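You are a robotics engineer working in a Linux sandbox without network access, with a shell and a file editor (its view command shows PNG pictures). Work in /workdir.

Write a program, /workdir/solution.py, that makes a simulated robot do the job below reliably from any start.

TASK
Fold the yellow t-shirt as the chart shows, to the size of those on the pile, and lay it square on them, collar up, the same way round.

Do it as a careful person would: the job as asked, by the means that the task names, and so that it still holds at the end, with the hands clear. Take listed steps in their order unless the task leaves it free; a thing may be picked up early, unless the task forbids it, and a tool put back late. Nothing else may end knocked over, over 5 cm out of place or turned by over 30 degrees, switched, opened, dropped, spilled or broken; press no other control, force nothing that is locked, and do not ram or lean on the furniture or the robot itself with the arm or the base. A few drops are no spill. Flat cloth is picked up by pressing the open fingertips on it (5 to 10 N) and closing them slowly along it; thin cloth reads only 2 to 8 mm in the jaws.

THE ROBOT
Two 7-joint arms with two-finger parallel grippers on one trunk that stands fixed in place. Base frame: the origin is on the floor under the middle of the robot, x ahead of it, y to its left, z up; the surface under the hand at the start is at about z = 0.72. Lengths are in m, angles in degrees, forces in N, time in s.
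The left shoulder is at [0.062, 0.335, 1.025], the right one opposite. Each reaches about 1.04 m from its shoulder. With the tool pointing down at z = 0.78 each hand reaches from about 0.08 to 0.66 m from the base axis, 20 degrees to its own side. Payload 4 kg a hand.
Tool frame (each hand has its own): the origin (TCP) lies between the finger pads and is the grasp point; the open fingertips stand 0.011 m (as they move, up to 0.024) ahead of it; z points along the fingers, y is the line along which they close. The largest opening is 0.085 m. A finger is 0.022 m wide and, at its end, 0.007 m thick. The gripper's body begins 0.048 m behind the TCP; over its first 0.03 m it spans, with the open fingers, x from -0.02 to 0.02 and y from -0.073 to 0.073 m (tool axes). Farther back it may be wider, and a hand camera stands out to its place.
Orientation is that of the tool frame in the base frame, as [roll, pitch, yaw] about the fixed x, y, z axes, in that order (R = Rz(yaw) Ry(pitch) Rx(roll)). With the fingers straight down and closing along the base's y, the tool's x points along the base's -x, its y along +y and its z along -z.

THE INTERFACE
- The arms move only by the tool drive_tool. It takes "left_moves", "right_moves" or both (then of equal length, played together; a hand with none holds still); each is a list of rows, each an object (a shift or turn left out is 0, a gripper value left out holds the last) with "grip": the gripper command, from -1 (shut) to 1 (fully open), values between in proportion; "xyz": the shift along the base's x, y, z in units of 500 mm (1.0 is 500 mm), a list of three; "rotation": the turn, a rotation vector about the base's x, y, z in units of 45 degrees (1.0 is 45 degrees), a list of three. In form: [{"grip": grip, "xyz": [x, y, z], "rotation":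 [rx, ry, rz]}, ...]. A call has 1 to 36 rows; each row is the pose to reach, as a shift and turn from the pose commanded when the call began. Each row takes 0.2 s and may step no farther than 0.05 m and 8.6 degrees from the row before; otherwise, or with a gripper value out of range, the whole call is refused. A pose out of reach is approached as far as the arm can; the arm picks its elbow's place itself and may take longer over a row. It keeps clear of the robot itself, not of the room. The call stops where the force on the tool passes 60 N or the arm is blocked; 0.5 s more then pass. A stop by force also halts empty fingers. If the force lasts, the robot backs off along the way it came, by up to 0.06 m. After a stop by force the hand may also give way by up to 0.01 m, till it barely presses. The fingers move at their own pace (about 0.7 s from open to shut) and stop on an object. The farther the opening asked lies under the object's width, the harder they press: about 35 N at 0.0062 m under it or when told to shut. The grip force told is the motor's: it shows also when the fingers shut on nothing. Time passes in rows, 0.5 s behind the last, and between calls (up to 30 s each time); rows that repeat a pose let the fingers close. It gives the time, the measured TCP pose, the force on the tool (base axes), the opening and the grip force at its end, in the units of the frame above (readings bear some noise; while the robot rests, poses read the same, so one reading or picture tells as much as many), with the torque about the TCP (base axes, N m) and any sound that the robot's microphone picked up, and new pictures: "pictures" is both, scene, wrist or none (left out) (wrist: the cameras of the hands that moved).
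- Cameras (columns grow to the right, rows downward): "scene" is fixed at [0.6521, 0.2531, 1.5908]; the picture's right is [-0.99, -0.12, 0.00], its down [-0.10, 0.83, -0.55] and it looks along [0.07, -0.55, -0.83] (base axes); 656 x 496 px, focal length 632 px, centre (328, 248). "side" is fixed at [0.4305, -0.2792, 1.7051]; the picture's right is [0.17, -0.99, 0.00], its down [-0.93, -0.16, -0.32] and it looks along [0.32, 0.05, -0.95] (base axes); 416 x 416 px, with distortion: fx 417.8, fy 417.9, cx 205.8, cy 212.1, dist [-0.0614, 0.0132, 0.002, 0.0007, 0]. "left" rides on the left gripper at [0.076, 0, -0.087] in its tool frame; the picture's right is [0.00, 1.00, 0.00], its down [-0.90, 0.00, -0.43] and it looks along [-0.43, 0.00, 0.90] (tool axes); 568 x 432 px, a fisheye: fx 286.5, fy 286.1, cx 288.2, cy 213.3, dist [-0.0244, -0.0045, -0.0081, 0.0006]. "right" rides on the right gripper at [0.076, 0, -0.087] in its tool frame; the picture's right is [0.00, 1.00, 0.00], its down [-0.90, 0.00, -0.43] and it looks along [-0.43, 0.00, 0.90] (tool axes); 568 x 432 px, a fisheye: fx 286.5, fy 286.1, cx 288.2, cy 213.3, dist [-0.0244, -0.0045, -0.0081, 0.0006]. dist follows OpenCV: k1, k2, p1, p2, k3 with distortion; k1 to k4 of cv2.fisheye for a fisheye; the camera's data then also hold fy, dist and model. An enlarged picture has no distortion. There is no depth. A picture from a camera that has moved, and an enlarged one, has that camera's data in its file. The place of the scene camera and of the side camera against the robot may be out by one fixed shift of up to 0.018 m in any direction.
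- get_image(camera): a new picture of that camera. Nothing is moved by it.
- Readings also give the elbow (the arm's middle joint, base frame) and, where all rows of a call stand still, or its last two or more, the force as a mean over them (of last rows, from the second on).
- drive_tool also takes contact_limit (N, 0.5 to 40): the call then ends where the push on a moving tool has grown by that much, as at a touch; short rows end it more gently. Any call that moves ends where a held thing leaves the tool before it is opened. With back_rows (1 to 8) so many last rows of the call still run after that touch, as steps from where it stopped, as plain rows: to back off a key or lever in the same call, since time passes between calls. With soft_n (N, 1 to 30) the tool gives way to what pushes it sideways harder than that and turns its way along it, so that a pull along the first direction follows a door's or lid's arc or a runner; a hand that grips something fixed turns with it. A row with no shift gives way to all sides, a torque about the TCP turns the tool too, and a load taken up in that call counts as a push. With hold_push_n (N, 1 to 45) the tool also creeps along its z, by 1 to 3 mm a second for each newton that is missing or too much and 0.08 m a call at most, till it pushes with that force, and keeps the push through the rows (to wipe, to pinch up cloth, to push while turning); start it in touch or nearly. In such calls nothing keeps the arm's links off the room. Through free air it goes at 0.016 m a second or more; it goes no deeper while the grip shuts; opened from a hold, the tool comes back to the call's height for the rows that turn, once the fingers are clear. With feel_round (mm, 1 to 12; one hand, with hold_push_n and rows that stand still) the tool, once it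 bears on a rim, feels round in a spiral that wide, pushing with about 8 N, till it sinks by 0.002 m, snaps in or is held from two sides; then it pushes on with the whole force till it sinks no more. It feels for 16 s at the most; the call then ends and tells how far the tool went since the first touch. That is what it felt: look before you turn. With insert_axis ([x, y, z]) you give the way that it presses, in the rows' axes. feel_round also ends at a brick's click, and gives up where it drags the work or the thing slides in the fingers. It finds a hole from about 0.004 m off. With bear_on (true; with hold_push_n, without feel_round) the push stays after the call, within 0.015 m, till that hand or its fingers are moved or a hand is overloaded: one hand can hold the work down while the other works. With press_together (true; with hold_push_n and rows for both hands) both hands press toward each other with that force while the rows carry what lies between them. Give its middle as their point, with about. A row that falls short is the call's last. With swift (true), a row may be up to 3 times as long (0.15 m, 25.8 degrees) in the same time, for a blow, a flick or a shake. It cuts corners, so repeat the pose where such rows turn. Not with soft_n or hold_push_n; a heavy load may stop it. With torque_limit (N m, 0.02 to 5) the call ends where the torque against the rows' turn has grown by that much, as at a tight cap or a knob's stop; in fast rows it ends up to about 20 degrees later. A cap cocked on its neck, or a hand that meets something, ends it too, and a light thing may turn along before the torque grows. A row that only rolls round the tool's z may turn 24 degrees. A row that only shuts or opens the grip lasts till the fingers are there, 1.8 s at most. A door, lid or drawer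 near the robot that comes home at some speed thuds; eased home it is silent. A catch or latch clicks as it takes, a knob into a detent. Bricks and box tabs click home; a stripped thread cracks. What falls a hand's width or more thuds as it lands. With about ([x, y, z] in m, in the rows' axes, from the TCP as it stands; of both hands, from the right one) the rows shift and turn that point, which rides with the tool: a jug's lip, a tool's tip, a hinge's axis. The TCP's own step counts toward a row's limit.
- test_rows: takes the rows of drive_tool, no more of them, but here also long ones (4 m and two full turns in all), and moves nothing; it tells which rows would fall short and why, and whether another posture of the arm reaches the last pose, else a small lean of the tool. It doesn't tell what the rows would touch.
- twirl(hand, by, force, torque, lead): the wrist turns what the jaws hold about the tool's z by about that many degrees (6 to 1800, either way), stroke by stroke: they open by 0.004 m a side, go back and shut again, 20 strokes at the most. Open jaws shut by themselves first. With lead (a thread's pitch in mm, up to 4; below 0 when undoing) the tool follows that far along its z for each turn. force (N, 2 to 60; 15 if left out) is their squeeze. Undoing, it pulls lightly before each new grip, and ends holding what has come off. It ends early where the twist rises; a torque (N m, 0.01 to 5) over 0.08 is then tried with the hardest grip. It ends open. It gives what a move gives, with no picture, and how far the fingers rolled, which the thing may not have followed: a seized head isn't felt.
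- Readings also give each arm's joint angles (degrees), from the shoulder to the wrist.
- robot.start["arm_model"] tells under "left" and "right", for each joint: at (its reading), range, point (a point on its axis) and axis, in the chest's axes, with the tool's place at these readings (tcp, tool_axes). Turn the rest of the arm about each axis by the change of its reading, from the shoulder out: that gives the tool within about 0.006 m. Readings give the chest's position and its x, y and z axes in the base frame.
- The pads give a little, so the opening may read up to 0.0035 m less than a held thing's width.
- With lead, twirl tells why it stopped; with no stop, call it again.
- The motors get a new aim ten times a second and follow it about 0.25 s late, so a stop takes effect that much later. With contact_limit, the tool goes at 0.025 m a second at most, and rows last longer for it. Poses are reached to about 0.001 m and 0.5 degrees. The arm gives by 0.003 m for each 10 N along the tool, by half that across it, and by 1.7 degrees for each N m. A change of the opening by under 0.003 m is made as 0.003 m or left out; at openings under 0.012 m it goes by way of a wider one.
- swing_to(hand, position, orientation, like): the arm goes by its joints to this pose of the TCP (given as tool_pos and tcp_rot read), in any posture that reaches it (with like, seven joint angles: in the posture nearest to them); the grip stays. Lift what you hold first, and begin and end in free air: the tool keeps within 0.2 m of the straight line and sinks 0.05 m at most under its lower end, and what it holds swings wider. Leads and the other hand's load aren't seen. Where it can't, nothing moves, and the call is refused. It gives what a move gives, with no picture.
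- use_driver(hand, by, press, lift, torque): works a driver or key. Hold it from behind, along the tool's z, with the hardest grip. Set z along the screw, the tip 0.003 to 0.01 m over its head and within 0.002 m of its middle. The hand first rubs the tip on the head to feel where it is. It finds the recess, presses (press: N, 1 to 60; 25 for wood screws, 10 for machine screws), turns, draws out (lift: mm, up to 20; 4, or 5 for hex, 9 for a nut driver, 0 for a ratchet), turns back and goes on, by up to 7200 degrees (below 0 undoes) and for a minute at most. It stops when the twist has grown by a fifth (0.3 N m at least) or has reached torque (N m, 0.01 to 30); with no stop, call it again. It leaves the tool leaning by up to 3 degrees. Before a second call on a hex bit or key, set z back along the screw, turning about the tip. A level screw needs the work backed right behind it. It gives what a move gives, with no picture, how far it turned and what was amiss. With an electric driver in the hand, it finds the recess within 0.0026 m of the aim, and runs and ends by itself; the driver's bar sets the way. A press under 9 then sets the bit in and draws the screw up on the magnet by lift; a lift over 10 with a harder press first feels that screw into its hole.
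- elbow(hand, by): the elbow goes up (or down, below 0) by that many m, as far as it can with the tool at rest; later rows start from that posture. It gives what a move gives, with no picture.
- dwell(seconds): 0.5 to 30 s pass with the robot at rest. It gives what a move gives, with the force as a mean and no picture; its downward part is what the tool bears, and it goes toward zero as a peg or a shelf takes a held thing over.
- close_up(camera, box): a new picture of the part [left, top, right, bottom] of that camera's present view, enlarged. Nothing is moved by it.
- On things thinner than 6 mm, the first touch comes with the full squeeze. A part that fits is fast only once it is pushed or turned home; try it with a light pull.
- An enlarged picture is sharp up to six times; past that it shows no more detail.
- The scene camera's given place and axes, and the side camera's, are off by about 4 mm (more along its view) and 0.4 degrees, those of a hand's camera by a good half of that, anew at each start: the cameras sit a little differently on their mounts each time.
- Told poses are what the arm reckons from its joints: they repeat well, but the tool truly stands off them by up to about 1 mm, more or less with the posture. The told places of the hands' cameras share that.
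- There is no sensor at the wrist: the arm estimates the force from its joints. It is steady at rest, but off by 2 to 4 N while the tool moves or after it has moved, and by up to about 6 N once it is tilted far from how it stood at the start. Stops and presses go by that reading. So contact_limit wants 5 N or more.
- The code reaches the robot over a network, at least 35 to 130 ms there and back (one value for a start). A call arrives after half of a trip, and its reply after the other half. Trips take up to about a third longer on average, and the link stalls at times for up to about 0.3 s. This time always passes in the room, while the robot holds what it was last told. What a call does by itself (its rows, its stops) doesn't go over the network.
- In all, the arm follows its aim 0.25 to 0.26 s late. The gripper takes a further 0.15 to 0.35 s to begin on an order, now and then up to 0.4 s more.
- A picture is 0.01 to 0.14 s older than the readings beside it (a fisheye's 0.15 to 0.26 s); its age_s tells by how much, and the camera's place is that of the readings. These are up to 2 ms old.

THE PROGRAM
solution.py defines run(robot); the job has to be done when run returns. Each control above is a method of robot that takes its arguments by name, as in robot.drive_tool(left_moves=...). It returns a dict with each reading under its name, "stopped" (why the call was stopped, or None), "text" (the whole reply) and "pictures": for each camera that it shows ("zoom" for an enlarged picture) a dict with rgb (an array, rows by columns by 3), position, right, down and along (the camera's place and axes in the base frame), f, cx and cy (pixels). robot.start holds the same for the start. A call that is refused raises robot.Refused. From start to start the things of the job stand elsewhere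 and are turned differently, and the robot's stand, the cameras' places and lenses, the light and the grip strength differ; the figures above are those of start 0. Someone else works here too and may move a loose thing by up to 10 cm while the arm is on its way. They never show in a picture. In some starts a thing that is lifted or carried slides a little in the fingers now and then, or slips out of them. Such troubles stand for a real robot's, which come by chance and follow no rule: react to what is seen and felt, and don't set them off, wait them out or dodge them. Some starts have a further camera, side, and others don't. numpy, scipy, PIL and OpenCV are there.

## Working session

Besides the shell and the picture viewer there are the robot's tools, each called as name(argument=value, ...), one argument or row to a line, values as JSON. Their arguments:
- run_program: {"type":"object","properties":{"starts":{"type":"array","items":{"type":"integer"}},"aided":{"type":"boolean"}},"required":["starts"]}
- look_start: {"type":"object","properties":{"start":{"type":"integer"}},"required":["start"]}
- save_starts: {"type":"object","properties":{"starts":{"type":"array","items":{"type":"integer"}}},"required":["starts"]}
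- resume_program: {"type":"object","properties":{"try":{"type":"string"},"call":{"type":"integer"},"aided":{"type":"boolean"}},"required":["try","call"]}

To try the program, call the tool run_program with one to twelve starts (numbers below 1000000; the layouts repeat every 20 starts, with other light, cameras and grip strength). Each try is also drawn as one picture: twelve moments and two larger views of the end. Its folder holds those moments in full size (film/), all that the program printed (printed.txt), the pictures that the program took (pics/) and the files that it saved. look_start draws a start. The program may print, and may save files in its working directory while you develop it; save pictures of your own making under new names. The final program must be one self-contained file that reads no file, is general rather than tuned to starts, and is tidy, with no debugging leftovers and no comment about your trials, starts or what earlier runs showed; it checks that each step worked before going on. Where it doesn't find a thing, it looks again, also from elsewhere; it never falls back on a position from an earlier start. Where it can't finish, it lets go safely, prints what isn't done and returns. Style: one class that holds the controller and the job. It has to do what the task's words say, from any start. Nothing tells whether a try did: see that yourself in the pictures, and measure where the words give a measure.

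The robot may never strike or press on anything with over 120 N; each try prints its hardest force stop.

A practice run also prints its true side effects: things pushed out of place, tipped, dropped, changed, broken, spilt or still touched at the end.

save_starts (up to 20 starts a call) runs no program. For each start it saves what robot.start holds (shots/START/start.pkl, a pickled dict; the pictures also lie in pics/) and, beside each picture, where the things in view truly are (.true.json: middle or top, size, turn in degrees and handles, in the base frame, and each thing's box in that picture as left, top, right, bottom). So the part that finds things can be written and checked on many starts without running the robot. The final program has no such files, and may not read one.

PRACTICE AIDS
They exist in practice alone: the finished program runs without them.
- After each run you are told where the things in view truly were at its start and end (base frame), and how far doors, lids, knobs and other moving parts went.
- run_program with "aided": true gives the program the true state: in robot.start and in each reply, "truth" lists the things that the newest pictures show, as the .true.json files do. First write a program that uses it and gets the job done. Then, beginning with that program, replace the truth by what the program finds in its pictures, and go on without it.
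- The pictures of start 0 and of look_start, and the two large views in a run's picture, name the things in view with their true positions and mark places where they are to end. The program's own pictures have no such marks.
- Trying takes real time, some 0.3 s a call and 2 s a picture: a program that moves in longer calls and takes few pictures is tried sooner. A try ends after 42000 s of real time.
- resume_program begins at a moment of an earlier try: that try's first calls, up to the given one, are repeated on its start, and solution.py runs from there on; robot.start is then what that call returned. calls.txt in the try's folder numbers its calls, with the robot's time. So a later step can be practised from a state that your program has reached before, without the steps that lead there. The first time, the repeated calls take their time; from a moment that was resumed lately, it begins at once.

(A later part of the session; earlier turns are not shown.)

```bash
cd /workdir; cat src/40_spread.py
```

```text
    # ---- taking hold of cloth and letting go ----

    def holds(self, hand):
        return self.aim[hand].width == 0 and self.reply[hand + "_grip_width"] > 0.0012

    def check_holds(self, hands=HANDS):
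        if not all(self.holds(hand) for hand in hands):
            raise Setback("the cloth has slipped out of the fingers")

    def straddle(self, hand, spot, outward, facing, tilt, thick=0.0, draw=0.004, width=0.04, turns=48, floor=0.0, other=None):
        """The poses, open and shut, of a pinch with one finger on the cloth at this spot and the other outward of it."""
        tilts = np.arange(-36, 67, 2)
        options = []
        for turned in range(-turns, turns + 1, 8):
            out = along(facing + turned + math.copysign(90, wrap(outward - facing)))
            slants = np.outer(tilts, along(facing + turned)) - out * math.degrees(math.asin(thick / width))
            costs = strain(hand, above(spot + out * width / 2, floor + 0.008), slants, other) + np.abs(tilts - tilt) / 3 + abs(turned) / 2
            options += [(cost, facing + turned, slant, out) for cost, slant in zip(costs, slants) if np.isfinite(cost)]
        for _, facing, slant, out in sorted(options, key=lambda option: option[0]):
            pose = resting(Pose(None, facing, slant, width), spot + out * width / 2, floor - PRESS)
            if floor >= PILE_HEIGHT or self.clear_of_pile(pose):
                return pose, resting(pose, spot + out * draw, floor - PRESS, width=0.0)
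        raise OutOfReach(f"the {hand} hand has no room to pinch the cloth")

    def straddles(self, wishes, **options):
        """Pinches for the hands' wishes (spot, outward, facing, tilt); the nearer hand makes way for the farther one."""
        grips = {}
        for hand in far_first({hand: wish[0] for hand, wish in wishes.items()}):
            grips[hand] = self.straddle(hand, *wishes[hand], other=grips.get(OTHER[hand], [None])[0], **options)
        return grips

    def approach(self, poses):
        """Bring these hands to just above these poses, and the other one out of the way."""
        paths = {hand: [self.clear_of_table(hand), shifted(pose, UP * 0.10), shifted(pose, UP * 0.055), shifted(pose, UP * 0.03)]
                 for hand, pose in poses.items()}
        for hand in set(HANDS) - set(poses):
            paths[hand] = [self.clear_of_table(hand), self.parked(hand, poses[OTHER[hand]].tip[:2])]
        self.go(paths)

    def pinch(self, grips, strokes=5):
        """Set the open fingertips on the cloth and close them along it."""
        self.approach({hand: grip[0] for hand, grip in grips.items()})
        rows = {}
        for hand, (opened, shut) in grips.items():
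            self.aim[hand] = self.measured(hand, opened.width)
            sway = np.append(along(opened.facing), 0) * 0.0015
            rows[hand] = [shifted(opened, UP * 0.01), shifted(opened, UP * 0.003), opened]
            rows[hand] += [shifted(blend(opened, shut, min(1, k / strokes)), sway * (k % 2)) for k in range(1, strokes + 3)]
        self.go(rows)
        if not all(self.holds(hand) for hand in grips):
            self.let_go()
            raise Miss("the fingers have missed the cloth")

    @staticmethod
    def letting_go(hand, pose, away, stroke=0.04, other=None):
        """Poses that open the fingers a little and stroke the cloth's edge down in this direction."""
        way = ((0.002, 0), (0.004, 0), (0.006, 0), (stroke / 2, 0.001), (stroke, 0.004), (stroke + 0.005, 0.04))
        slant = reach(hand, pose.tip[:2] + away * stroke, height_of(pose), pose.facing, pose.slant, other=other).slant
        return [resting(pose, pose.tip[:2] + away * back, height_of(pose) + rise, width=0.028, step=0.045,
                        slant=pose.slant + (slant - pose.slant) * min(1, back / stroke)) for back, rise in way]

    def let_go(self):
        """Lower whatever the hands hold up into the lane, and open them."""
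        for hand in HANDS:
            self.aim[hand] = self.measured(hand, self.aim[hand].width)
        shut = [hand for hand in HANDS if self.aim[hand].width == 0]
        if any(self.holds(hand) and height_of(self.aim[hand]) > 0.08 for hand in shut):
            for pair in (self.pair(0.3, 0.3, 0.11, 35), self.pair(0.06, 0.05, 0.11, 25)):
                self.move({hand: [pair[hand]] for hand in shut})
        self.move({hand: [shifted(self.aim[hand], UP * rise, width=0.04) for rise in (0.004, 0.008, 0.012, 0.016, 0.05)]
                   for hand in HANDS})

    def slide(self, frame, goal, thick):
        """Press the open fingertips on the cloth in the middle of this frame, and slide and turn it on the table to the goal."""
        hand = self.nearest_hand(frame, goal)
        turn = 1.04 * wrap(goal[2] - frame[2])
        facing = bearing(hand, frame) - turn / 4
        leans = [np.linalg.norm(reach(hand, spot[:2], 0.02, facing, np.zeros(2)).slant) for spot in (frame, goal)]
        start = Pose(above(frame, thick), facing, along(facing) * leans[0], WIDE)
        self.approach({hand: start})
        self.move({hand: [resting(start, frame, 0.004)]}, contact_limit=5)
        pressed = Pose(np.append(goal[:2], self.aim[hand].tip[2]), facing, along(bearing(hand, goal)) * leans[1], WIDE, 0.012)
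        self.move({hand: [pressed._replace(facing=facing + turn * share) for share in (0.2, 1)]}, hold_push_n=8)
        self.move({hand: [shifted(self.aim[hand], UP * 0.05, step=0.025)]})

    # ---- spreading the shirt ----

    def pair(self, s, height, half, tilt, toe_in=20, lean=0, step=0.045):
        """Poses of both hands side by side in the lane."""
        heading = self.lane[2]
        return {hand: reach(hand, place(self.lane, s, side * half), height, heading - side * toe_in,
                            tilt * along(heading - side * 20) + lean * along(heading - side * 90), 100, step) for hand, side in SIDE.items()}

    def corner_grips(self, corners, style, deeper):
        """Pinches for the corners (tip, heading) that the hands are to take."""
        across = corners["left"][0] - corners["right"][0]
        heading = self.lane[2] + np.clip(wrap(angle_of(across) - 90 - self.lane[2]), -20, 20)
        wishes = {}
        for hand, (tip, sticking_out) in corners.items():
            facing = heading - SIDE[hand] * style.toe_in
            flank = math.copysign(90, wrap(sticking_out - facing))
            askew = wrap(sticking_out - facing - flank)
            facing += askew - np.clip(askew, -55, 55)
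            spot = tip - (style.inset + deeper) * along(sticking_out) - style.draw * along(facing + flank)
            wishes[hand] = spot, facing + flank, facing, 25 if np.linalg.norm(across) < 0.2 else 10
        return self.straddles(wishes, draw=style.draw)

    def hold_up(self, style):
        """Lift the shirt clear of the table and draw it taut between the hands; gives half their distance."""
        left, right = (self.aim[hand].tip[:2] for hand in HANDS)
        s = local(self.lane, (left + right) / 2)[0]
        half = np.clip(np.linalg.norm(left - right) / 2 - 0.008, 0.07, style.widest - 0.005)
        toe_in = style.hang_toe_in
        self.go_pairs({hand: shifted(self.aim[hand], UP * 0.06, step=0.03) for hand in HANDS},
                      self.pair((s + 0.25) / 2, 0.25, half, 30, (toe_in + 20) / 2), self.pair(0.25, HANG_HEIGHT, half, 45, toe_in),
                      self.pair(0.25, HANG_HEIGHT + 0.002, half, 45, toe_in))
        self.check_holds()
        slack = self.move({hand: [pose] for hand, pose in self.pair(0.25, HANG_HEIGHT, style.widest, 45, toe_in).items()}, contact_limit=5)
        self.check_holds()
        return np.linalg.norm(self.aim["left"].tip - self.aim["right"].tip) / 2 - (0 if slack else 0.008)

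    def lay_down(self, half, style):
        """Draw the hanging shirt along the lane onto the table, and let go of it."""
        onward, drop = (1, 0.05) if style.away else (-1, 0.015)

        def descent(span):
            half, far = span
            start, end = (style.near, far)[::onward]
            tilt = 25 if style.away else 45
            way = [self.pair(start, HANG_HEIGHT, half, tilt, style.hang_toe_in),
                   self.pair(start + 0.015 * onward, HANG_HEIGHT - 0.05, half, tilt, style.hang_toe_in),
                   self.pair((start + end) / 2, 0.23, half, 35, (style.hang_toe_in + style.last_toe_in) / 2, style.lean),
                   self.pair(end - 0.04 * onward, drop + 0.03, half, 30, style.last_toe_in, style.lean),
                   self.pair(end, drop, half, 30, style.last_toe_in, style.lean, step=0.02)]
            return {hand: [pair[hand] for pair in way] + self.letting_go(hand, way[-1][hand], -along(self.lane[2] - SIDE[hand] * style.splay))
                    for hand in HANDS}

        for half in np.arange(half, 0.06, -0.01):
            paths = first_possible(descent, [(half, far) for far in np.arange(0.40 if style.away else SHIRT_LENGTH + 0.05, 0.2, -0.01)])
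            if all(self.clear_of_pile(pose) for path in paths.values() for pose in path):
                break
        self.go(paths)

    def side_by_side(self, a, b):
        """The ways to share two corners between the hands."""
        apart = local(self.lane, a[0])[1] - local(self.lane, b[0])[1]
        ways = [dict(zip(HANDS, order)) for order in ((a, b), (b, a))[::1 if apart > 0 else -1]]
        return ways if abs(apart) < 0.1 else ways[:1]

    def known_holds(self, shirt, points, last):
        """Where the shirt's outline can be made out: the holds that lead to its hanging by the hem, front toward the robot."""
        frame, fit = match_shirt(shirt)
        hem = {side: corner_toward(points, frame[2] + side * 135) for side in (1, -1)}
        top = {side: corner_toward(points, frame[2] + side * 60) for side in (1, -1)}
        has_hem = {side: np.linalg.norm(hem[side][0] - place(frame, 0, side * SHIRT_HALF)) < 0.04 for side in hem}
        has_top = {side: (local(frame, top[side][0]) * (1, side) > (0.2, 0.1)).all() for side in top}
        if fit < (0.45 if all(has_hem.values()) else 0.52):
            return
        print_may_hide = local(frame, shirt.points)[:, 0].max() < 0.4
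        face_up = shirt.ink is not None or (print_may_hide and abs(wrap(frame[2] - self.lane[2])) > 90)
        turn = abs(wrap(frame[2] + 180 * face_up - self.lane[2]))
        by_hem, by_top = ({hand: ends[-side if face_up else side] for hand, side in SIDE.items()} for ends in (hem, top))
        if turn < 110:
            holds = [(BY_FAR_HEM if face_up else BY_HEM, by_hem)] * all(has_hem.values()) + [(BY_TOP, by_top)] * all(has_top.values())
            yield from holds[::-1 if last in (BY_HEM, BY_FAR_HEM) else 1]
        for side in (1, -1):
            if has_hem[side] and has_top[side]:
                yield from ((BY_CORNERS, corners) for corners in self.side_by_side(hem[side], top[side]))

    def holds_for(self, shirt, last, lay):
        """The ways (style, corner for each hand) to take the shirt next, the most promising first."""
        on_table = local(self.edge, shirt.points)[:, 0] > -0.03
        points = shirt.points[on_table & (np.minimum(*(distance(hand, shirt.points) for hand in HANDS)) < 0.97)]
        if len(points) < 500:
            return
        heading = self.lane[2]
        if last is BY_HEAP:
            ahead = points @ along(heading)
            yield BY_TOP, {"left": corner_toward(points[ahead < ahead.min() + 0.2], heading + 85), "right": corner_toward(points, heading - 130)}
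        if last is BY_TOP and last.away:
            near = {hand: corner_toward(points, heading + side * 145) for hand, side in SIDE.items()}
            if abs(np.linalg.norm(near["left"][0] - near["right"][0]) - 2 * SHIRT_HALF) < 0.05:
                yield BY_HEM, near
        yield from self.known_holds(shirt, points, last)
        if last is not None:
            far = {hand: corner_toward(points, heading + side * 60) for hand, side in SIDE.items()}
            if lay % 4 and np.linalg.norm(far["left"][0] - far["right"][0]) > 0.2:
                yield BY_CORNERS, far
            lowest = corner_toward(points, heading)
            opposite = corner_at(points, points[np.argmax(np.linalg.norm(points - lowest[0], axis=1))])
            yield from ((BY_CORNERS, corners) for corners in self.side_by_side(lowest, opposite))
        ends = [corner_at(points, tip) for tip in widest_pair(points)]
        yield from ((BY_HEAP, corners) for corners in self.side_by_side(*ends))

    def choose_hold(self, shirt, last, lay, misses):
        """The best hold that the hands can take; after misses a deeper one, and then the next best."""
        possible = []
        for style, corners in self.holds_for(shirt, last, lay):
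            try:
                possible.append((style, first_possible(lambda deeper: self.corner_grips(corners, style, deeper),
                                                       0.01 * (misses % 2) + np.array([0, 0.012, 0.024]))))
            except OutOfReach:
                continue
            if len(possible) > misses // 2:
                break
        return possible[misses // 2 % len(possible)] if possible else (None, None)

    def lies_ready(self, shirt, leeway):
        """The shirt's frame if it lies flat and face down in the lane, else None."""
        frame, error = fit_shirt(shirt, self.lane[2])
        outline = local(frame, shirt.points)
        whole = all(outermost(outline, 0.07, side) > 0.135 and (side * outline[:, 1]).max() > 0.18 for side in (1, -1))
        in_lane = abs(wrap(frame[2] - self.lane[2])) < 18 and np.linalg.norm(frame[:2] - self.lane[:2]) < 0.08
        return frame if shirt.ink is None and error < 0.008 + leeway and whole and in_lane and self.hem_of(outline) < 0.048 else None

    @staticmethod
    def hem_of(outline):
        return np.median([end_of(outline, t, -1) for t in np.linspace(-0.11, 0.11, 7)])

    def smooth_hem(self, frame, hem):
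        """Stroke a hem that has turned up flat again with the open fingertips."""
        touches = self.straddles({hand: (place(frame, hem + 0.045, side * 0.04), frame[2] + side * 90, frame[2], 20)
                                  for hand, side in SIDE.items()}, width=WIDE, floor=0.004)
        self.approach({hand: touch[0] for hand, touch in touches.items()})
        back = np.append(-along(frame[2]), 0)
        self.go({hand: [shifted(touch[0], back * way + UP * rise, step=0.02) for way, rise in ((0, 0), (0.085, 0), (0.095, 0.018))]
                 for hand, touch in touches.items()})

    def spread(self, shirt):
        """Hang the shirt by two corners and lay it out, by better ones each time, till it lies flat and face down."""
        last, misses = None, 0
        for lay in range(MOST_LAYS):
            frame = self.lies_ready(shirt, 0.0003 * lay) if last is not None else None
            if frame is not None:
                hem = self.hem_of(local(frame, shirt.points))
                if hem > 0.024:
                    self.smooth_hem(frame, hem)
                    shirt = self.see_shirt()
                return fit_shirt(shirt, frame[2])[0], shirt
            style, grips = self.choose_hold(shirt, last, lay, misses)
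            try:
                if grips:
                    self.pinch(grips, 4 if style.draw > 0.01 else 5)
                    self.lay_down(self.hold_up(style), style)
                else:
                    self.slide((*shirt.points.mean(0), 0), (*place(self.lane, 0.14, 0.015), 0), 0.05)
                last, misses = style, 0
            except Miss:
                misses += 1
            except Setback:
                self.let_go()
                last, misses = None, 0
            shirt = self.see_shirt(shirt.points.mean(0) if misses and last is None else None)
        raise Setback("the shirt would not lie flat")
```

```bash
cd /workdir; cat src/50_fold.py src/60_job.py
```

```text
    # ---- folding ----

    def arch(self, starts, goals, lies, stroke=0.04):
        """The hands' ways in an arch to these goals and heights, and their ways for letting go and stroking the edge down."""
        ways = {hand: goals[hand] - starts[hand].tip[:2] for hand in goals}
        count = 2 * max(4, *(math.ceil(np.linalg.norm(way) / 0.052) for way in ways.values()))
        last = reach_together({hand: (goals[hand], lies[hand], start.facing, start.slant) for hand, start in starts.items()})
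        pairs = [reach_together({hand: (start.tip[:2] + ways[hand] * (1 - math.cos(math.pi * f)) / 2,
                                        max(height_of(start), 0) * (1 - f) + lies[hand] * f + 0.4 * np.linalg.norm(ways[hand]) * math.sin(math.pi * f),
                                        start.facing, start.slant + (last[hand].slant - start.slant) * f)
                                 for hand, start in starts.items()}, 80) for f in np.linspace(0, 1, count + 1)[1:]]
        releases = {}
        for hand in far_first(goals):
            releases[hand] = self.letting_go(hand, pairs[-1][hand], unit(ways[hand]), min(stroke, 0.3 * np.linalg.norm(ways[hand])),
                                             releases.get(OTHER[hand], [None])[-1])
        return {hand: [pair[hand] for pair in pairs] for hand in goals}, releases

    def carry_over(self, paths, releases):
        self.go(paths)
        self.check_holds(paths)
        self.go(releases)

    @staticmethod
    def loose_ends(outline, side):
        """The hem's corner and the sleeve's end, where they lie outside this side's crease: (s, |t|, length hidden in pleats)."""
        outside = outline[side * outline[:, 1] > CREASE + 0.024]
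        ends = []
        if (outside[:, 0] < 0.12).any():
            s = outside[:, 0].min() + 0.018
            ends.append((s, outermost(outline, s + 0.01, side), 0))
        sleeve = outside[outside[:, 0] > 0.23]
        if len(sleeve):
            cuff = sleeve[side * sleeve[:, 1] > (side * sleeve[:, 1]).max() - 0.02, 0]
            s = max(cuff.max() - 0.016, cuff.mean())
            t = outermost(outline, s, side)
            ends.append((s, t, 0.4 * max(0.238 - t, 0) if t > 0.18 else 0))
        return ends

    def plan_side(self, frame, side, lie, ends, bite):
        """The pinches and ways, with the least slant of the hands, that lay these loose ends over onto the back."""
        crease = np.append(place(frame, 0, side * CREASE), frame[2])
        plans = []
        for hands in (HANDS, HANDS[::-1]):
            wishes, goals, lies = {}, {}, {}
            for hand, (s, t, hidden) in zip(hands, ends):
                wishes[hand] = place(frame, s, side * (t - bite)), frame[2] + side * 90, frame[2], 20 if s < 0.2 else 10
                goals[hand] = mirrored(crease, place(frame, s, side * (t + hidden - min(bite, t - CREASE - 0.01))))
                lies[hand] = 0.01 if s < 0.2 else lie
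            try:
                grips = self.straddles(wishes, turns=48 if bite < 0.04 else 88)
                ways = self.arch({hand: grip[1] for hand, grip in grips.items()}, goals, lies)
            except OutOfReach:
                continue
            plans.append((sum(np.linalg.norm(way[i].slant) ** 2 for way in ways[0].values() for i in (0, -1)), grips, ways))
        if not plans:
            raise OutOfReach("the hands do not reach a side of the shirt")
        return min(plans, key=lambda plan: plan[0])[1:]

    def fold_side(self, frame, shirt, side, lie):
        """Take one side by its sleeve and its hem, and lay it over onto the back."""
        for tries in range(5):
            ends = self.loose_ends(local(frame, shirt.points), side)
            if not ends:
                return shirt
            choices = [(taken, bite + 0.006 * tries) for taken in (ends, ends[-1:], ends[:1]) for bite in (0.022, 0.032, 0.044)]
            grips, ways = first_possible(lambda choice: self.plan_side(frame, side, lie, *choice), choices)
            try:
                self.pinch(grips)
                self.carry_over(*ways)
            except Miss:
                pass
            except Setback:
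                self.let_go()
            shirt = self.see_shirt(thick=0.007)
        raise Setback("a side would not stay folded")

    def fold_sides(self, frame, shirt):
        """Fold both sides in; gives the strip's box and its sight."""
        shirt = self.fold_side(frame, shirt, -1, 0.012)
        shirt = self.fold_side(fit_shirt(shirt, frame[2], (1,))[0], shirt, 1, 0.02)
        strip = fit_box(shirt.points, frame[2])
        if abs(strip.width - 0.184) > 0.022 or strip.length < 0.34 or shirt.ink is not None:
            raise Setback("the sides are not folded to the pile's width")
        return strip, shirt

    def take_end(self, frame, spots, outward, thick, width, floor=0.0):
        """Pinch an end of the folded shirt at two spots, with the hands leaning apart."""
        far = far_first(spots)[0]
        self.pinch(self.straddles({hand: (spots[hand], outward, frame[2] - SIDE[far] * 90, 26 if hand == far else -14) for hand in HANDS},
                                  thick=thick, width=width, floor=floor), 6)

    def collar_end(self, frame, top):
        """Where the middle of the strip's collar end lies, seen from a hand that holds the hem up over it."""
        expected = place(frame, top)
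        hand = far_first({hand: self.aim[hand].tip for hand in HANDS})[0]
        outline = local(frame, self.shirt_in(self.picture(hand), expected, 0.008).points)
        ahead = outline[np.abs(outline[:, 1]) < 0.06, 0].max(initial=-1)
        chest = outline[np.abs(outline[:, 0] - ahead + 0.08) < 0.04, 1]
        if abs(ahead - top) > 0.04 or abs(np.ptp(chest) - 2 * CREASE) > 0.035:
            return expected
        return place(frame, ahead, np.mean(np.percentile(chest, [3, 97])))

    def fold_hem(self, frame, shirt, bite, pull=0.17):
        """Draw the strip a little toward the robot by its hem, and lay the hem up to the collar."""
        outline = local(frame, shirt.points)
        top = outline[np.abs(outline[:, 1]) < 0.06, 0].max() - pull
        across = {hand: side * 0.06 for hand, side in SIDE.items()}
        held = {hand: end_of(outline, t, -1) + bite for hand, t in across.items()}
        self.take_end(frame, {hand: place(frame, held[hand], across[hand]) for hand in HANDS}, frame[2] + 180, 0.004, 0.045)
        drawn = {hand: place(frame, np.mean(list(held.values())) - pull, across[hand]) for hand in HANDS}
        starts = reach_together({hand: (drawn[hand], 0.02, self.aim[hand].facing, self.aim[hand].slant) for hand in HANDS}, step=0.025)

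        def ways(collar):
            heading = angle_of(collar - (drawn["left"] + drawn["right"]) / 2)
            crease = np.append(collar - (PILE_SIZE[0] - 0.006) * along(heading), heading + 90)
            return self.arch(starts, {hand: mirrored(crease, drawn[hand]) for hand in HANDS}, dict.fromkeys(HANDS, 0.024))

        self.go({hand: [starts[hand], *path[:len(path) // 2]] for hand, path in ways(place(frame, top))[0].items()})
        paths, releases = ways(self.collar_end(frame, top))
        self.carry_over({hand: path[len(path) // 2:] for hand, path in paths.items()}, releases)

    @staticmethod
    def check_packet(packet, shirt):
        sticking_out = overhang(shirt.points, packet) - (0, 0, 0.018, 0)
        if abs(packet.length - 0.21) > 0.022 or abs(packet.width - 0.186) > 0.021 or sticking_out.max() > 0.015:
            raise Setback("the shirt is not folded square and to the pile's size")

    def fold(self, frame, shirt):
        """Fold the shirt that lies spread in this frame; gives the packet's box."""
        strip, shirt = self.fold_sides(frame, shirt)
        for bite in (0.026, 0.032, 0.038):
            try:
                self.fold_hem(strip.frame, shirt, bite)
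            except Miss:
                shirt = self.see_shirt(thick=0.007)
                strip = fit_box(shirt.points, strip.frame[2])
                continue
            shirt = self.see_shirt(thick=0.012)
            packet = fit_box(shirt.points, strip.frame[2])
            self.check_packet(packet, shirt)
            return packet
        raise Setback("the hem could not be picked up")

    # ---- turning it over onto the pile ----

    def turning_place(self):
        """The frame for the packet, collar toward the robot, at which both hands best reach its far corners."""
        middles = place(self.lane, *(grid.ravel() for grid in np.meshgrid(np.arange(0.08, 0.25, 0.01), np.arange(-0.15, 0.16, 0.01))))
        cramped = np.maximum(0.17 - self.from_pile(middles), 0) + np.maximum(0.15 - local(self.edge, middles)[:, 0], 0)
        best = (np.inf,)
        for heading in range(-30, 31, 5):
            wrists = [distance(hand, middles + place((0, 0, heading), 0.11, side * 0.24)) for hand, side in SIDE.items()]
            grippers = [self.from_pile(middles + place((0, 0, heading), 0.08, side * 0.16)) for side in (1, -1)]
            cost = np.max(wrists, 0) + 0.02 * (heading / 30) ** 2 + 10 * (cramped + np.maximum(0.05 - np.min(grippers, 0), 0))
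            if cost.min() < best[0]:
                best = (cost.min(), np.append(middles[np.argmin(cost)], heading + 180))
        return best[1]

    def turn_round(self, packet):
        """Bring the packet's collar round toward the robot."""
        goal = self.turning_place()
        for _ in range(3):
            self.slide(packet.frame, goal, 0.028)
            packet = self.see_packet(goal)
            if abs(wrap(packet.frame[2] - goal[2])) < 16 and np.linalg.norm(packet.frame[:2] - goal[:2]) < 0.03:
                break
        return packet

    def see_packet(self, frame):
        shirt = self.see_shirt(frame[:2], 0.012, 0.45)
        packet = fit_box(shirt.points, frame[2])
        self.check_packet(packet, shirt)
        return packet

    def carry_to_pile(self, packet, ahead, floor, bite, offset):
        """Lift the packet by its fold, and draw it down onto the pile so that it lands face up, collar first."""
        grips = dict(self.aim)
        held = local(ahead, (grips["left"].tip[:2] + grips["right"].tip[:2]) / 2)[0]
        half = np.linalg.norm(grips["left"].tip[:2] - grips["right"].tip[:2]) / 2
        target = np.append(place(self.pile, *offset), self.pile[2])
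        hang, near = packet.length + 0.015 - bite, bite - packet.length / 2
        top = PILE_HEIGHT + hang + 0.03

        def both(where, s, height, tilt, step=0.03):
            inward = {hand: np.clip(-SIDE[hand] * local((0, 0, ahead[2]), grips[hand].slant)[1], 14, 30) for hand in HANDS}
            return reach_together({hand: (place(where, s, side * half), height, grips[hand].facing + where[2] - ahead[2],
                                          place((0, 0, where[2]), tilt, -side * inward[hand])) for hand, side in SIDE.items()}, 100, step)

        def descent(far):
            return [both(target, far, top, 20), both(target, far - 0.008, PILE_HEIGHT + hang - 0.02, 20),
                    both(target, (far + near) / 2, PILE_HEIGHT + hang * 0.54, 30), both(target, near + 0.03, PILE_HEIGHT + 0.05, 35),
                    both(target, near, PILE_HEIGHT + 0.008, 35, 0.015)]

        way = first_possible(descent, np.arange(packet.length / 2 + 0.025, 0, -0.01))
        self.go_pairs(both(ahead, 0.88 * held, floor + 0.04, 0, 0.02), both(ahead, 0, floor + hang * 0.75, 5), both(ahead, -0.3 * held, top, 10),
                      both((ahead + target) / 2, 0.03, top, 15), way[0])
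        self.check_holds()
        self.go_pairs(*way[1:])
        self.go({hand: self.letting_go(hand, way[-1][hand], -along(target[2])) for hand in HANDS})

    def turn_over(self, packet):
        """Take the packet, which lies with its fold away from the robot, onto the pile."""
        for bite in (0.03, 0.036, 0.042):
            ahead = np.append(packet.frame[:2], wrap(packet.frame[2] + 180))
            spots = {hand: place(ahead, packet.length / 2 - bite, side * (packet.width / 2 - 0.026)) for hand, side in SIDE.items()}
            try:
                self.take_end(ahead, spots, ahead[2], 0.01, 0.055)
            except Miss:
                packet = self.see_packet(packet.frame)
                continue
            return self.carry_to_pile(packet, ahead, 0.0, bite, (0, 0))
        raise Setback("the folded shirt could not be picked up")

    def see_stack(self):
        """How far the shirt stands out over the pile (see overhang), and whether its print is on top."""
        view = top_view(self.see_pile(), self.pile[:2], 0.3, 0.002, PILE_HEIGHT + 0.01)
        stack = sight_of(view, view.cloth | view.ink)
        return overhang(stack.points, Box(self.pile, *PILE_SIZE)), stack.ink is not None

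    def stack(self, packet):
        packet = self.turn_round(packet)
        self.find_pile_again()
        self.turn_over(packet)
        standing_out, face_up = self.see_stack()
        return face_up and standing_out.max() < 0.022

    # ---- the job ----

    def work(self):
        trouble = None
        for _ in range(MOST_FOLDINGS):
            try:
                self.survey()
                packet = self.fold(*self.spread(self.see_shirt(self.shirt_at, 0.01, 0.45)))
                if not self.stack(packet):
                    print("Not done: the folded shirt does not lie square on the pile.")
                return
            except Setback as setback:
                trouble = setback
                self.let_go()
        print(f"Not done: the shirt is not folded and on the pile, because {trouble}.")


def run(robot):
    ShirtFolder(robot).work()
```

```bash
cd /workdir; cat dev/devlog.py dev/e9.py dev/mk.sh dev/dry.py dev/stub.py dev/seq2.py dev/multi.py dev/seq.py dev/lib.py; ls runs | tail -20; nproc; free -g
```

```text
# ---------------- dev ----------------
import builtins,time,os,re,pickle,inspect,traceback
LOG=open('log.txt','w'); T0=time.time(); CAP=[80*60]; NOTES=[]
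class TimeUp(Exception): pass
def log(*a): builtins.print(*a,file=LOG,flush=True)
def start_no(): return int(re.search(r'start(\d+)',os.getcwd()).group(1))
def r3(a): return '('+','.join(('%.3f'%x).replace('0.','.',1) if abs(x)<1 else '%.3f'%x for x in np.ravel(a))+')'
def r0(a): return '('+','.join('%.0f'%x for x in np.ravel(a))+')'
def wrapm(name):
    def deco(f):
        old=getattr(ShirtFolder,name); static=isinstance(inspect.getattr_static(ShirtFolder,name),staticmethod)
        setattr(ShirtFolder,name,staticmethod(lambda *a,**k:f(old,*a,**k)) if static else (lambda *a,**k:f(old,*a,**k))); return f
    return deco
def caller(skip=()):
    f=inspect.currentframe().f_back
    while f.f_code.co_name in('<lambda>','<genexpr>','<dictcomp>','move','go','drive','go_pairs','_',*skip): f=f.f_back
    return f.f_code.co_name
def dump(d): pickle.dump((d.lane,d.pile,NOTES),open('notes.pkl','wb'))
@wrapm('drive')
def _(old,self,rows,**o):
    if time.time()-T0>CAP[0]: raise TimeUp()
    t0=time.time(); ok=old(self,rows,**o); r=self.reply; who=caller()
    if who not in('look_from','approach','survey') or not ok: self.did=who if who in('smooth_hem','let_go') else getattr(self,'did','')
    log(' %s %dr %.0fs t=%.0f'%(who,len(next(iter(rows.values()))),time.time()-t0,r['clock']),*['%s%s F%s w%.1f J%s'%(h[0].upper(),r3(self.measured(h,rows[h][-1].width).tip),r0(r[h+'_ft_force']),r[h+'_grip_width']*1000,r0(r[h+'_joint angles'])) for h in rows])
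    if not ok and not(o and 'changed by as much' in (r['stopped'] or '')): log('  !!',[r3(p[-1].tip) for p in rows.values()],r['stopped'],'|',' '.join(l for l in r['text'].split('\n') if not l.startswith(('left_','right_','chest','clock','truth')))[:300])
    return ok
@wrapm('swing')
def _(old,self,hand,pose):
    t0=time.time(); ok=old(self,hand,pose); r=self.reply
    log(' swing %.0fs t=%.0f'%(time.time()-t0,r['clock']),hand,ok,r0(r[hand+'_joint angles']),'' if ok else r['text'][-300:]); return ok
def picture(self,hand):
    o=self.robot.get_image(camera=hand); self.truth=o.get('truth',[]); self.cam=hand; return {**o['pictures'][hand],'fingers_shut':self.aim[hand].width<0.01}
ShirtFolder.picture=picture
def note(d,tag,box=(149,0,429,280),frame=None):
    T=[t for t in getattr(d,'truth',[]) if 'lies_open' in t]; F=d.lane if frame is None else frame
    if T:
        T=T[0]; log('TRUTH',tag,'open',T['lies_open'],'top',T['top_z'],'own',[r3(local(d.lane,p[:2])) for p in T['own_corners']],'neck',r3(local(d.lane,T['neck'][:2])) if 'neck' in T else None)
        if frame is not None: log('STACK',tag,'centre',r3(local(d.pile,T['centre'][:2])),'corners',[r3(local(d.pile,p[:2])) for p in T['corners']],'neck',r3(local(d.pile,T['neck'][:2])),{k:v for k,v in T.items() if k not in('name','centre','corners','own_corners','neck','box')},[(r3(local(d.pile,t['centre'][:2])),round(wrap(t['yaw']+90-d.pile[2]))) for t in d.truth if t['name'].startswith('folded')])
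    else: log('TRUTH',tag,'open 0 top 0 own',['(0,0)']*4,'neck (0,0)')
    d.robot.close_up(camera=d.cam,box=list(box)); NOTES.append(dict(tag=tag,spots=[],frame=F if frame is None else np.append(place(frame,-0.2),frame[2]))); dump(d)
@wrapm('survey')
def _(old,d):
    old(d); log('PILE',r3(d.pile),'EDGE',r3(d.edge),'LANE',r3(d.lane),r3(d.margins),'SHIRT',r3(d.shirt_at)); d.did='heap'
@wrapm('see_shirt')
def _(old,d,*a,**k):
    s=old(d,*a,**k); who=caller(); note(d,d.did if who in('spread','work') else {'fold_side':'side','fold':'hem','see_packet':'yaw'}.get(who,who)); return s
@wrapm('collar_end')
def _(old,d,frame,top):
    c=old(d,frame,top); log('COLLAR',r3(local(frame,c)-(top,0))); return c
@wrapm('choose_hold')
def _(old,d,shirt,last,lay,misses):
    st,g=old(d,shirt,last,lay,misses); d.did='slide' if st is None else 'H' if st is BY_HEAP else 'F' if st is BY_HEM else 'G' if st is BY_FAR_HEM else 'T' if st is BY_TOP else 'N'; log('HOLD',d.did,'lay',lay,'misses',misses,'match %.2f area %.3f'%(match_shirt(shirt)[1],shirt.area)); return st,g
@wrapm('hold_up')
def _(old,d,st):
    a=np.linalg.norm(d.aim['left'].tip-d.aim['right'].tip)/2; h=old(d,st); log('HALF %.3f -> %.3f'%(a,h)); return h
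@wrapm('lies_ready')
def _(old,d,shirt,lee):
    f=old(d,shirt,lee); fr,e=fit_shirt(shirt,d.lane[2])
    if e<0.015: log('FIT',f is not None,r3(local(d.lane,fr[:2])),'%.0f'%(fr[2]-d.lane[2]),'err %.4f hem %.3f'%(e,d.hem_of(local(fr,shirt.points))))
    return f
@wrapm('pinch')
def _(old,self,grips,*a,**k):
    if NOTES: NOTES[-1]['spots']+=[g[1].tip[:2] for g in grips.values()]; dump(self)
    log('GRIPS',*['%s f%.0f s%s'%(h[0],g[0].facing,r0(g[0].slant)) for h,g in grips.items()]); return old(self,grips,*a,**k)
@wrapm('loose_ends')
def _(old,P,side):
    e=old(P,side); log('EDGES',side,[r0([1000*outermost(P,s,k) for s in np.arange(0.02,0.43,0.04)]) for k in(1,-1)],r3(e),'hem %.3f'%ShirtFolder.hem_of(P)); return e
@wrapm('fold_hem')
def _(old,d,frame,shirt,*a):
    b=fit_box(shirt.points,frame[2]); log('STRIP',r3(local(d.lane,frame[:2])),'%.0f'%(frame[2]-d.lane[2]),r3(b[1:])); return old(d,frame,shirt,*a)
@wrapm('check_packet')
def _(old,p,shirt):
    log('PACKET',r3(p.frame),r3(p[1:]),'over',r0(1000*overhang(shirt.points,p)))
    try: old(p,shirt)
    except Setback:
        if STRICT[0] or p.length>0.26 or p.width>0.23: raise
STRICT=[False]
@wrapm('see_stack')
def _(old,d):
    o=old(d); log('OVER',r0(1000*o[0]),o[1]); note(d,'end',(174,40,404,270),d.pile); return o
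@wrapm('find_pile_again')
def _(old,d):
    old(d); log('PILE2',r3(d.pile))
_init=Setback.__init__
def _i(self,*a):
    _init(self,*a)
    if not isinstance(self,OutOfReach): log('SETBACK',*a)
Setback.__init__=_i
@wrapm('let_go')
def _(old,d):
    import sys; e=sys.exc_info()[1]
    if isinstance(e,OutOfReach): log('SETBACK reach',e,[f.name for f in traceback.extract_tb(e.__traceback__) if f.name[0] not in '<_'])
    old(d)
_run=run
def run(robot):
    try: setup(robot); _run(robot); log('END %.0f min'%((time.time()-T0)/60))
    except TimeUp: log('TIMEUP')
    except Exception: log(traceback.format_exc()); print('EXC')

def setup(robot):
    global BY_HEM,BY_TOP
    V={0:Style(0.022,0.004,0,0,0,0,40,0.17,0.025,False),1:Style(0.022,0.004,-45,-45,-45,0,45,0.17,0.025,False),
       2:Style(0.022,0.004,90,90,90,0,10,0.17,0.025,False),3:Style(0.016,0.012,0,0,0,0,40,0.17,0.025,False)}
    v={29:0,36:3,23:0,35:1,26:2,37:1,31:3,28:9}.get(start_no(),0)
    if v==9: BY_TOP=BY_TOP._replace(near=0.021,away=False)
    else: BY_HEM=V[v]
#!/bin/bash
cd /workdir; cat src/[0-8]*.py dev/devlog.py "$@" > solution.py
import sys,glob; sys.path.insert(0,'/workdir/dev')
from stub import *
import dataset as ds
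def recorded(run):
    I=[i for i in pickle.load(open('/tmp/items.pkl','rb')) if run+'/' in i['file']]; out={}
    for it in I:
        sh=ds.sight(it)[2]; out[it['tag']]=(ds.local(it['lane'],sh.points),None if sh.ink is None else ds.local(it['lane'],sh.ink))
    return out
REC=recorded(os.environ.get('REC','013_start19'))
def survey_pics(n):
    D=[d for r in('016','015','014','013','011','010','009','008') for k in (n%20,n%20+20,n%20+40) for d in glob.glob(f'/workdir/runs/{r}_start{k}')][0]
    P=sorted(f for f in glob.glob(D+'/pics/*.png') if '000_' not in f and 'zoom' not in f and 'scene' not in f)
    return P[:2] if '008_' in D else P[:4]
def synth(n,g):
    SF=g['ShirtFolder']; place=g['place']; k=[0]; P=[loadpic(f) for f in survey_pics(n)]; mt=SF.map_table; heap=[]
    so=g['sight_of']
    def map_table(self,pics):
        g['sight_of']=lambda v,c:(heap.append(so(v,c)),heap[-1])[1]; ok=mt(self,P); g['sight_of']=so; return ok
    SF.map_table=map_table
    def mk(pts,ink,middle):
        o=np.asarray(middle)-0.45; m=np.zeros((451,451),bool); ij=np.round((pts-o)/0.002).astype(int).clip(0,450); m[ij[:,0],ij[:,1]]=1; m=g['morph'](m,cv2.MORPH_CLOSE,3)
        return so(g['View'](o,0.002,m|True,~m,m,m&False),m)._replace(ink=ink)
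    def box(l,w): return np.stack(np.meshgrid(np.arange(-l/2,l/2,0.001),np.arange(-w/2,w/2,0.001)),-1).reshape(-1,2)
    def shirt_in(self,p,middle,thick):
        k[0]+=1; L=self.lane
        def rec(tag,f=lambda P:P):
            P,ink=REC[tag]; return mk(place(L,*f(P).T),None if ink is None else place(L,*ink),middle)
        if getattr(self,'did','')=='slide' and k[0]==2: k[0]=1; self.did=''; P=heap[-1].points; return mk(P-P.mean(0)+place(L,0.15,0.025),None,middle)
        if k[0]==1: return mk(heap[-1].points,None,middle)
        if k[0]==3 and g['BY_TOP'].away: P=REC['N'][0]; return mk(place(L,0.38-P[:,0],P[:,1]),None,middle)
        if k[0]<=5: return rec('HNFF'[k[0]-2])
        fr=g['fit_shirt'](rec('F'),L[2])[0]; Q=g['local'](fr,rec('F').points)
        if k[0]==6: return mk(place(fr,*Q[Q[:,1]>-0.092].T),None,middle)
        if k[0] in(7,8): return mk(place(fr,*(Q[np.abs(Q[:,1])<0.092]-(0.17*(k[0]-7),0)).T),None,middle)
        if k[0]==9: return mk(place(fr,*(box(0.21,0.184)+(0.155,0)).T),None,middle)
        return mk(place(self.turning_place(),*box(0.21,0.184).T),None,middle)
    SF.shirt_in=shirt_in
    SF.find_pile_again=lambda self:self.see_pile(); SF.see_stack=lambda self:(self.see_pile(),(np.zeros(4),True))[1]
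    g['MOST_FOLDINGS']=1
if __name__=='__main__':
  for n in map(int,sys.argv[1:]):
    os.makedirs(f'/tmp/x_start{n}',exist_ok=True); os.chdir(f'/tmp/x_start{n}'); g={}
    exec(compile(open('/workdir/solution.py').read(),'solution.py','exec'),g); synth(n,g); r=Stub(n,survey_pics(n)[:1]); g['run'](r)
    print(n,'t %.0f emin %.2f gap %.3f at %.0f'%(r.o['clock'],r.emin,r.gap,r.gap_at),r.notes[:2],len(r.notes),[l.strip()[:150] for l in open('log.txt') if 'SETB' in l or 'Error' in l][:3],[l.split('LANE')[1][:52] for l in open('log.txt') if 'LANE' in l][:1],flush=True)
import sys,os,pickle,numpy as np,math,json,glob,cv2
sys.path.insert(0,'/workdir/dev')
from kin import *
def loadpic(f):
    j=json.load(open(f.replace('.png','.json'))); j['rgb']=cv2.imread(f)[:,:,::-1].copy()
    for k in('position','right','down','along'): j[k]=np.array(j[k])
    return j
class Stub:
    """kinematics by min-norm IK; pictures replayed from a list"""
    class Refused(Exception): pass
    def __init__(s,n,pics):
        s.start=pickle.load(open(f'/workdir/shots/{n%20}/start.pkl','rb')); s.o=dict(s.start); s.pics=list(pics); s.arm={h:Arm(h) for h in('left','right')}
        s.q={h:np.array(s.o[h+'_joint angles']) for h in s.arm}; s.cmd={h:(np.array(s.o[h+'_tool_pos']),Rot.from_euler('xyz',s.o[h+'_tcp_rot'],degrees=True)) for h in s.arm}
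        s.emin=9; s.gap=9; s.notes=[]; s.lim=0; s.shut={h:0 for h in s.arm}
    def read(s,h):
        p,R=s.cmd[h]; s.o[h+'_tool_pos']=p.round(4).tolist(); s.o[h+'_tcp_rot']=R.as_euler('xyz',degrees=True).round(2).tolist()
        s.o[h+'_joint angles']=s.q[h].round(1).tolist(); s.o[h+'_elbow']=s.arm[h].fk(s.q[h])[2][3].tolist()
    def watch(s):
        C={}
        for h in s.arm:
            x,X,P,_=s.arm[h].fk(s.q[h]); t=np.linspace(0,1,8)[:,None]; z=X[:,2]
            pts=[P[1]+(P[3]-P[1])*t,P[3]+(P[5]-P[3])*t,P[5]+(x-z*0.06-P[5])*t,x+z*0.02-z*0.08*t,[x+X@[0.076,0,-0.087]]]
            C[h]=(np.vstack(pts),np.r_[[0.055]*24,np.linspace(0.012,0.045,8),0.025])
            if h=='right': s.emin=min(s.emin,P[3][1],P[5][1])
        g=(np.linalg.norm(C['left'][0][:,None]-C['right'][0],axis=2)-C['left'][1][:,None]-C['right'][1]).min()
        if g<s.gap: s.gap=g; s.gap_at=s.o['clock']
    def drive_tool(s,**a):
        hs=[h for h in s.arm if h+'_moves' in a]; n=len(a[hs[0]+'_moves']); base=dict(s.cmd); assert 1<=n<=36
        for i in range(n):
            for h in hs:
                r=a[h+'_moves'][i]; q=base[h][0]+np.array(r['xyz'])*0.5; Q=Rot.from_rotvec(np.array(r['rotation'])*math.pi/4)*base[h][1]; lp,lr=s.cmd[h]
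                k=3 if a.get('swift') else 1
                assert np.linalg.norm(q-lp)<=0.05*k and np.degrees((lr.inv()*Q).magnitude())<=8.6*k,(np.linalg.norm(q-lp),np.degrees((lr.inv()*Q).magnitude())); assert -1<=r['grip']<=1
                s.q[h]=s.arm[h].line(s.q[h],q,Q.as_matrix(),n=1,it=12); s.cmd[h]=(q,Q); x=s.arm[h].fk(s.q[h])[0]
                if np.linalg.norm(x-q)>0.004: s.notes.append('short %s t=%.0f %s'%(h,s.o['clock'],s.q[h].round()))
                s.o[h+'_grip_width']=max(0.004,(r['grip']+1)*0.0425)
            s.o['clock']+=0.2; s.watch()
        for h in hs: s.read(h)
        s.o['clock']+=0.6; s.o['stopped']=None; return dict(s.o)
    def swing_to(s,hand,position,orientation,like):
        R=Rot.from_euler('xyz',orientation,degrees=True); s.q[hand]=s.arm[hand].line(np.array(like,float),np.array(position),R.as_matrix()); s.cmd[hand]=(np.array(position),R); s.read(hand); s.o['clock']+=3; return dict(s.o)
    def get_image(s,camera):
        f=s.pics.pop(0) if len(s.pics)>1 else s.pics[0]; return dict(pictures={camera:loadpic(f)},truth=[])
    def close_up(s,**k): return dict(pictures={'zoom':loadpic(s.pics[0])},truth=[])
def play(n,pics,fn='run'):
    os.makedirs(f'/tmp/x_start{n}',exist_ok=True); os.chdir(f'/tmp/x_start{n}'); g={}
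    exec(compile(open('/workdir/solution.py').read(),'solution.py','exec'),g); r=Stub(n,pics); g[fn](r)
    print(n,'t %.0f emin %.2f gap %.3f at %.0f'%(r.o['clock'],r.emin,r.gap,r.gap_at),r.notes[:2],len(r.notes)); return r
import sys; sys.path.insert(0,'/workdir/dev')
from lib import *
from seq import laneview
def sheet(D,first=0,last=99,cols=4,res=0.0014,out='/tmp/a.png',s0=-0.12,s1=0.5,half=0.29):
    L,pile,notes=pickle.load(open(D+'/notes.pkl','rb'))[:3]
    Z=sorted(glob.glob(D+'/pics/*zoom.png')); ims=[]
    for i,f in enumerate(Z):
        if i<first or i>last or i>=len(notes): continue
        n=notes[i]; fr=n.get('frame',L)
        if n['tag'] in('end',) and 'frame' not in n: fr=np.append(place(pile,-0.2),pile[2])
        im,px=laneview(load(f),fr,res,s0,s1,half); im=np.clip(im*(150/np.percentile(im[...,0],80)),0,255).astype('u1')
        for q in n['spots']: cv2.circle(im,px(q),4,(0,0,255),1)
        cv2.putText(im,f"{D[-9:]} {i} {n['tag']}",(3,14),0,0.5,(0,0,0),1); ims.append(im)
    while len(ims)%cols: ims.append(ims[0]*0)
    im=np.vstack([np.hstack(ims[i:i+cols]) for i in range(0,len(ims),cols)])
    if out: cv2.imwrite(out,im)
    return im
if __name__=='__main__':
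    a=sys.argv; sheet('/workdir/runs/'+a[1],*map(int,a[2:5]))
import sys; sys.path.insert(0,'/workdir/dev')
from seq2 import *
def multi(run,starts,first=1,cols=8,res=0.0022,out='/tmp/a.png',**k):
    rows=[]
    for n in starts:
        im=sheet(f'/workdir/runs/{run}_start{n}',first,99,cols,res,None,**k); rows.append(im)
    cv2.imwrite(out,np.vstack(rows))
if __name__=='__main__': multi(sys.argv[1],sys.argv[2].split(','),*map(int,sys.argv[3:5]))
import sys; sys.path.insert(0,'/workdir/dev')
from lib import *
def laneview(p,L,res=0.0018,s0=-0.12,s1=0.50,half=0.29,height=0.006):
    s=np.arange(s1,s0,-res); t=np.arange(half,-half,-res); S,T=np.meshgrid(s,t,indexing='ij'); P=place(L,S,T)
    c,r,seen=project(p,np.dstack([P,np.full(S.shape,TABLE_Z+height)]))
    im=cv2.remap(p['rgb'][:,:,::-1].copy(),c.astype('f4'),r.astype('f4'),cv2.INTER_CUBIC)
    px=lambda q:(int(round((half-local(L,q)[1])/res)),int(round((s1-local(L,q)[0])/res)))
    return im,px
if __name__=='__main__':
    run=sys.argv[1]; rows=[]
    for n in sys.argv[2:]:
        D=f'/workdir/runs/{run}_start{n}'; L,notes=pickle.load(open(D+'/notes.pkl','rb'))
        F=sorted(f for f in glob.glob(D+'/pics/*.png') if '000_' not in f and 'zoom' not in f)[4:]; ims=[]
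        for i,f in enumerate(F[:7]):
            if i==0 and len(F)>1 and '-all' not in sys.argv: continue
            im,px=laneview(load(f),L); im=np.clip(im*1.25,0,255).astype('u1')
            if i<len(notes):
                for q in notes[i][1:]: cv2.circle(im,px(q),4,(0,0,255),1)
            cv2.putText(im,f'{n} after {notes[i-1][0]}',(3,14),0,0.5,(0,0,0),1); ims.append(im)
        while len(ims)<6: ims.append(ims[0]*0)
        rows.append(np.hstack(ims[:6]))
    cv2.imwrite('/tmp/a.png',np.vstack(rows))
import glob,json,pickle,sys,time,re,os
for f in sorted(glob.glob('/workdir/src/[0-8]*.py')): pass
exec(''.join(open(f).read() for f in sorted(glob.glob('/workdir/src/[0-8]*.py'))))
sys.path.insert(0,'/workdir/dev')
from mont import mont
np.set_printoptions(suppress=True,linewidth=200,precision=3)
def load(f):
    j=json.load(open(f.replace('.png','.json'))); j['rgb']=cv2.imread(f)[:,:,::-1].copy()
    for k in('position','right','down','along'): j[k]=np.array(j[k])
    return j
def rgbview(p,centre,half,res,height=0.002):
    o=np.asarray(centre,float)-half; st=np.arange(round(2*half/res)+1)*res
    x,y=np.meshgrid(o[0]+st,o[1]+st,indexing='ij'); c,r,seen=project(p,np.dstack([x,y,np.full_like(x,TABLE_Z+height)]))
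    return cv2.remap(p['rgb'][:,:,::-1].copy(),c.astype('f4'),r.astype('f4'),cv2.INTER_CUBIC)
def poly(im,view,pts,col,closed=True,th=1):
    cv2.polylines(im,[np.round(16*(np.asarray(pts)-view.origin)/view.res).astype(np.int32)[:,::-1].copy()],closed,col,th,cv2.LINE_AA,4)
def upright(im): return im[::-1,::-1].copy()
def bare():
    d=ShirtFolder.__new__(ShirtFolder); return d
011_start18
011_start19
011_start7
012_start7
013_start0
013_start1
013_start10
013_start19
013_start20
013_start27
013_start30
013_start7
014_start23
014_start26
014_start28
014_start29
014_start31
014_start35
014_start36
014_start37
2
               total        used        free      shared  buff/cache   available
Mem:               3           0           3           0           0           3
Swap:              0           0           0
```

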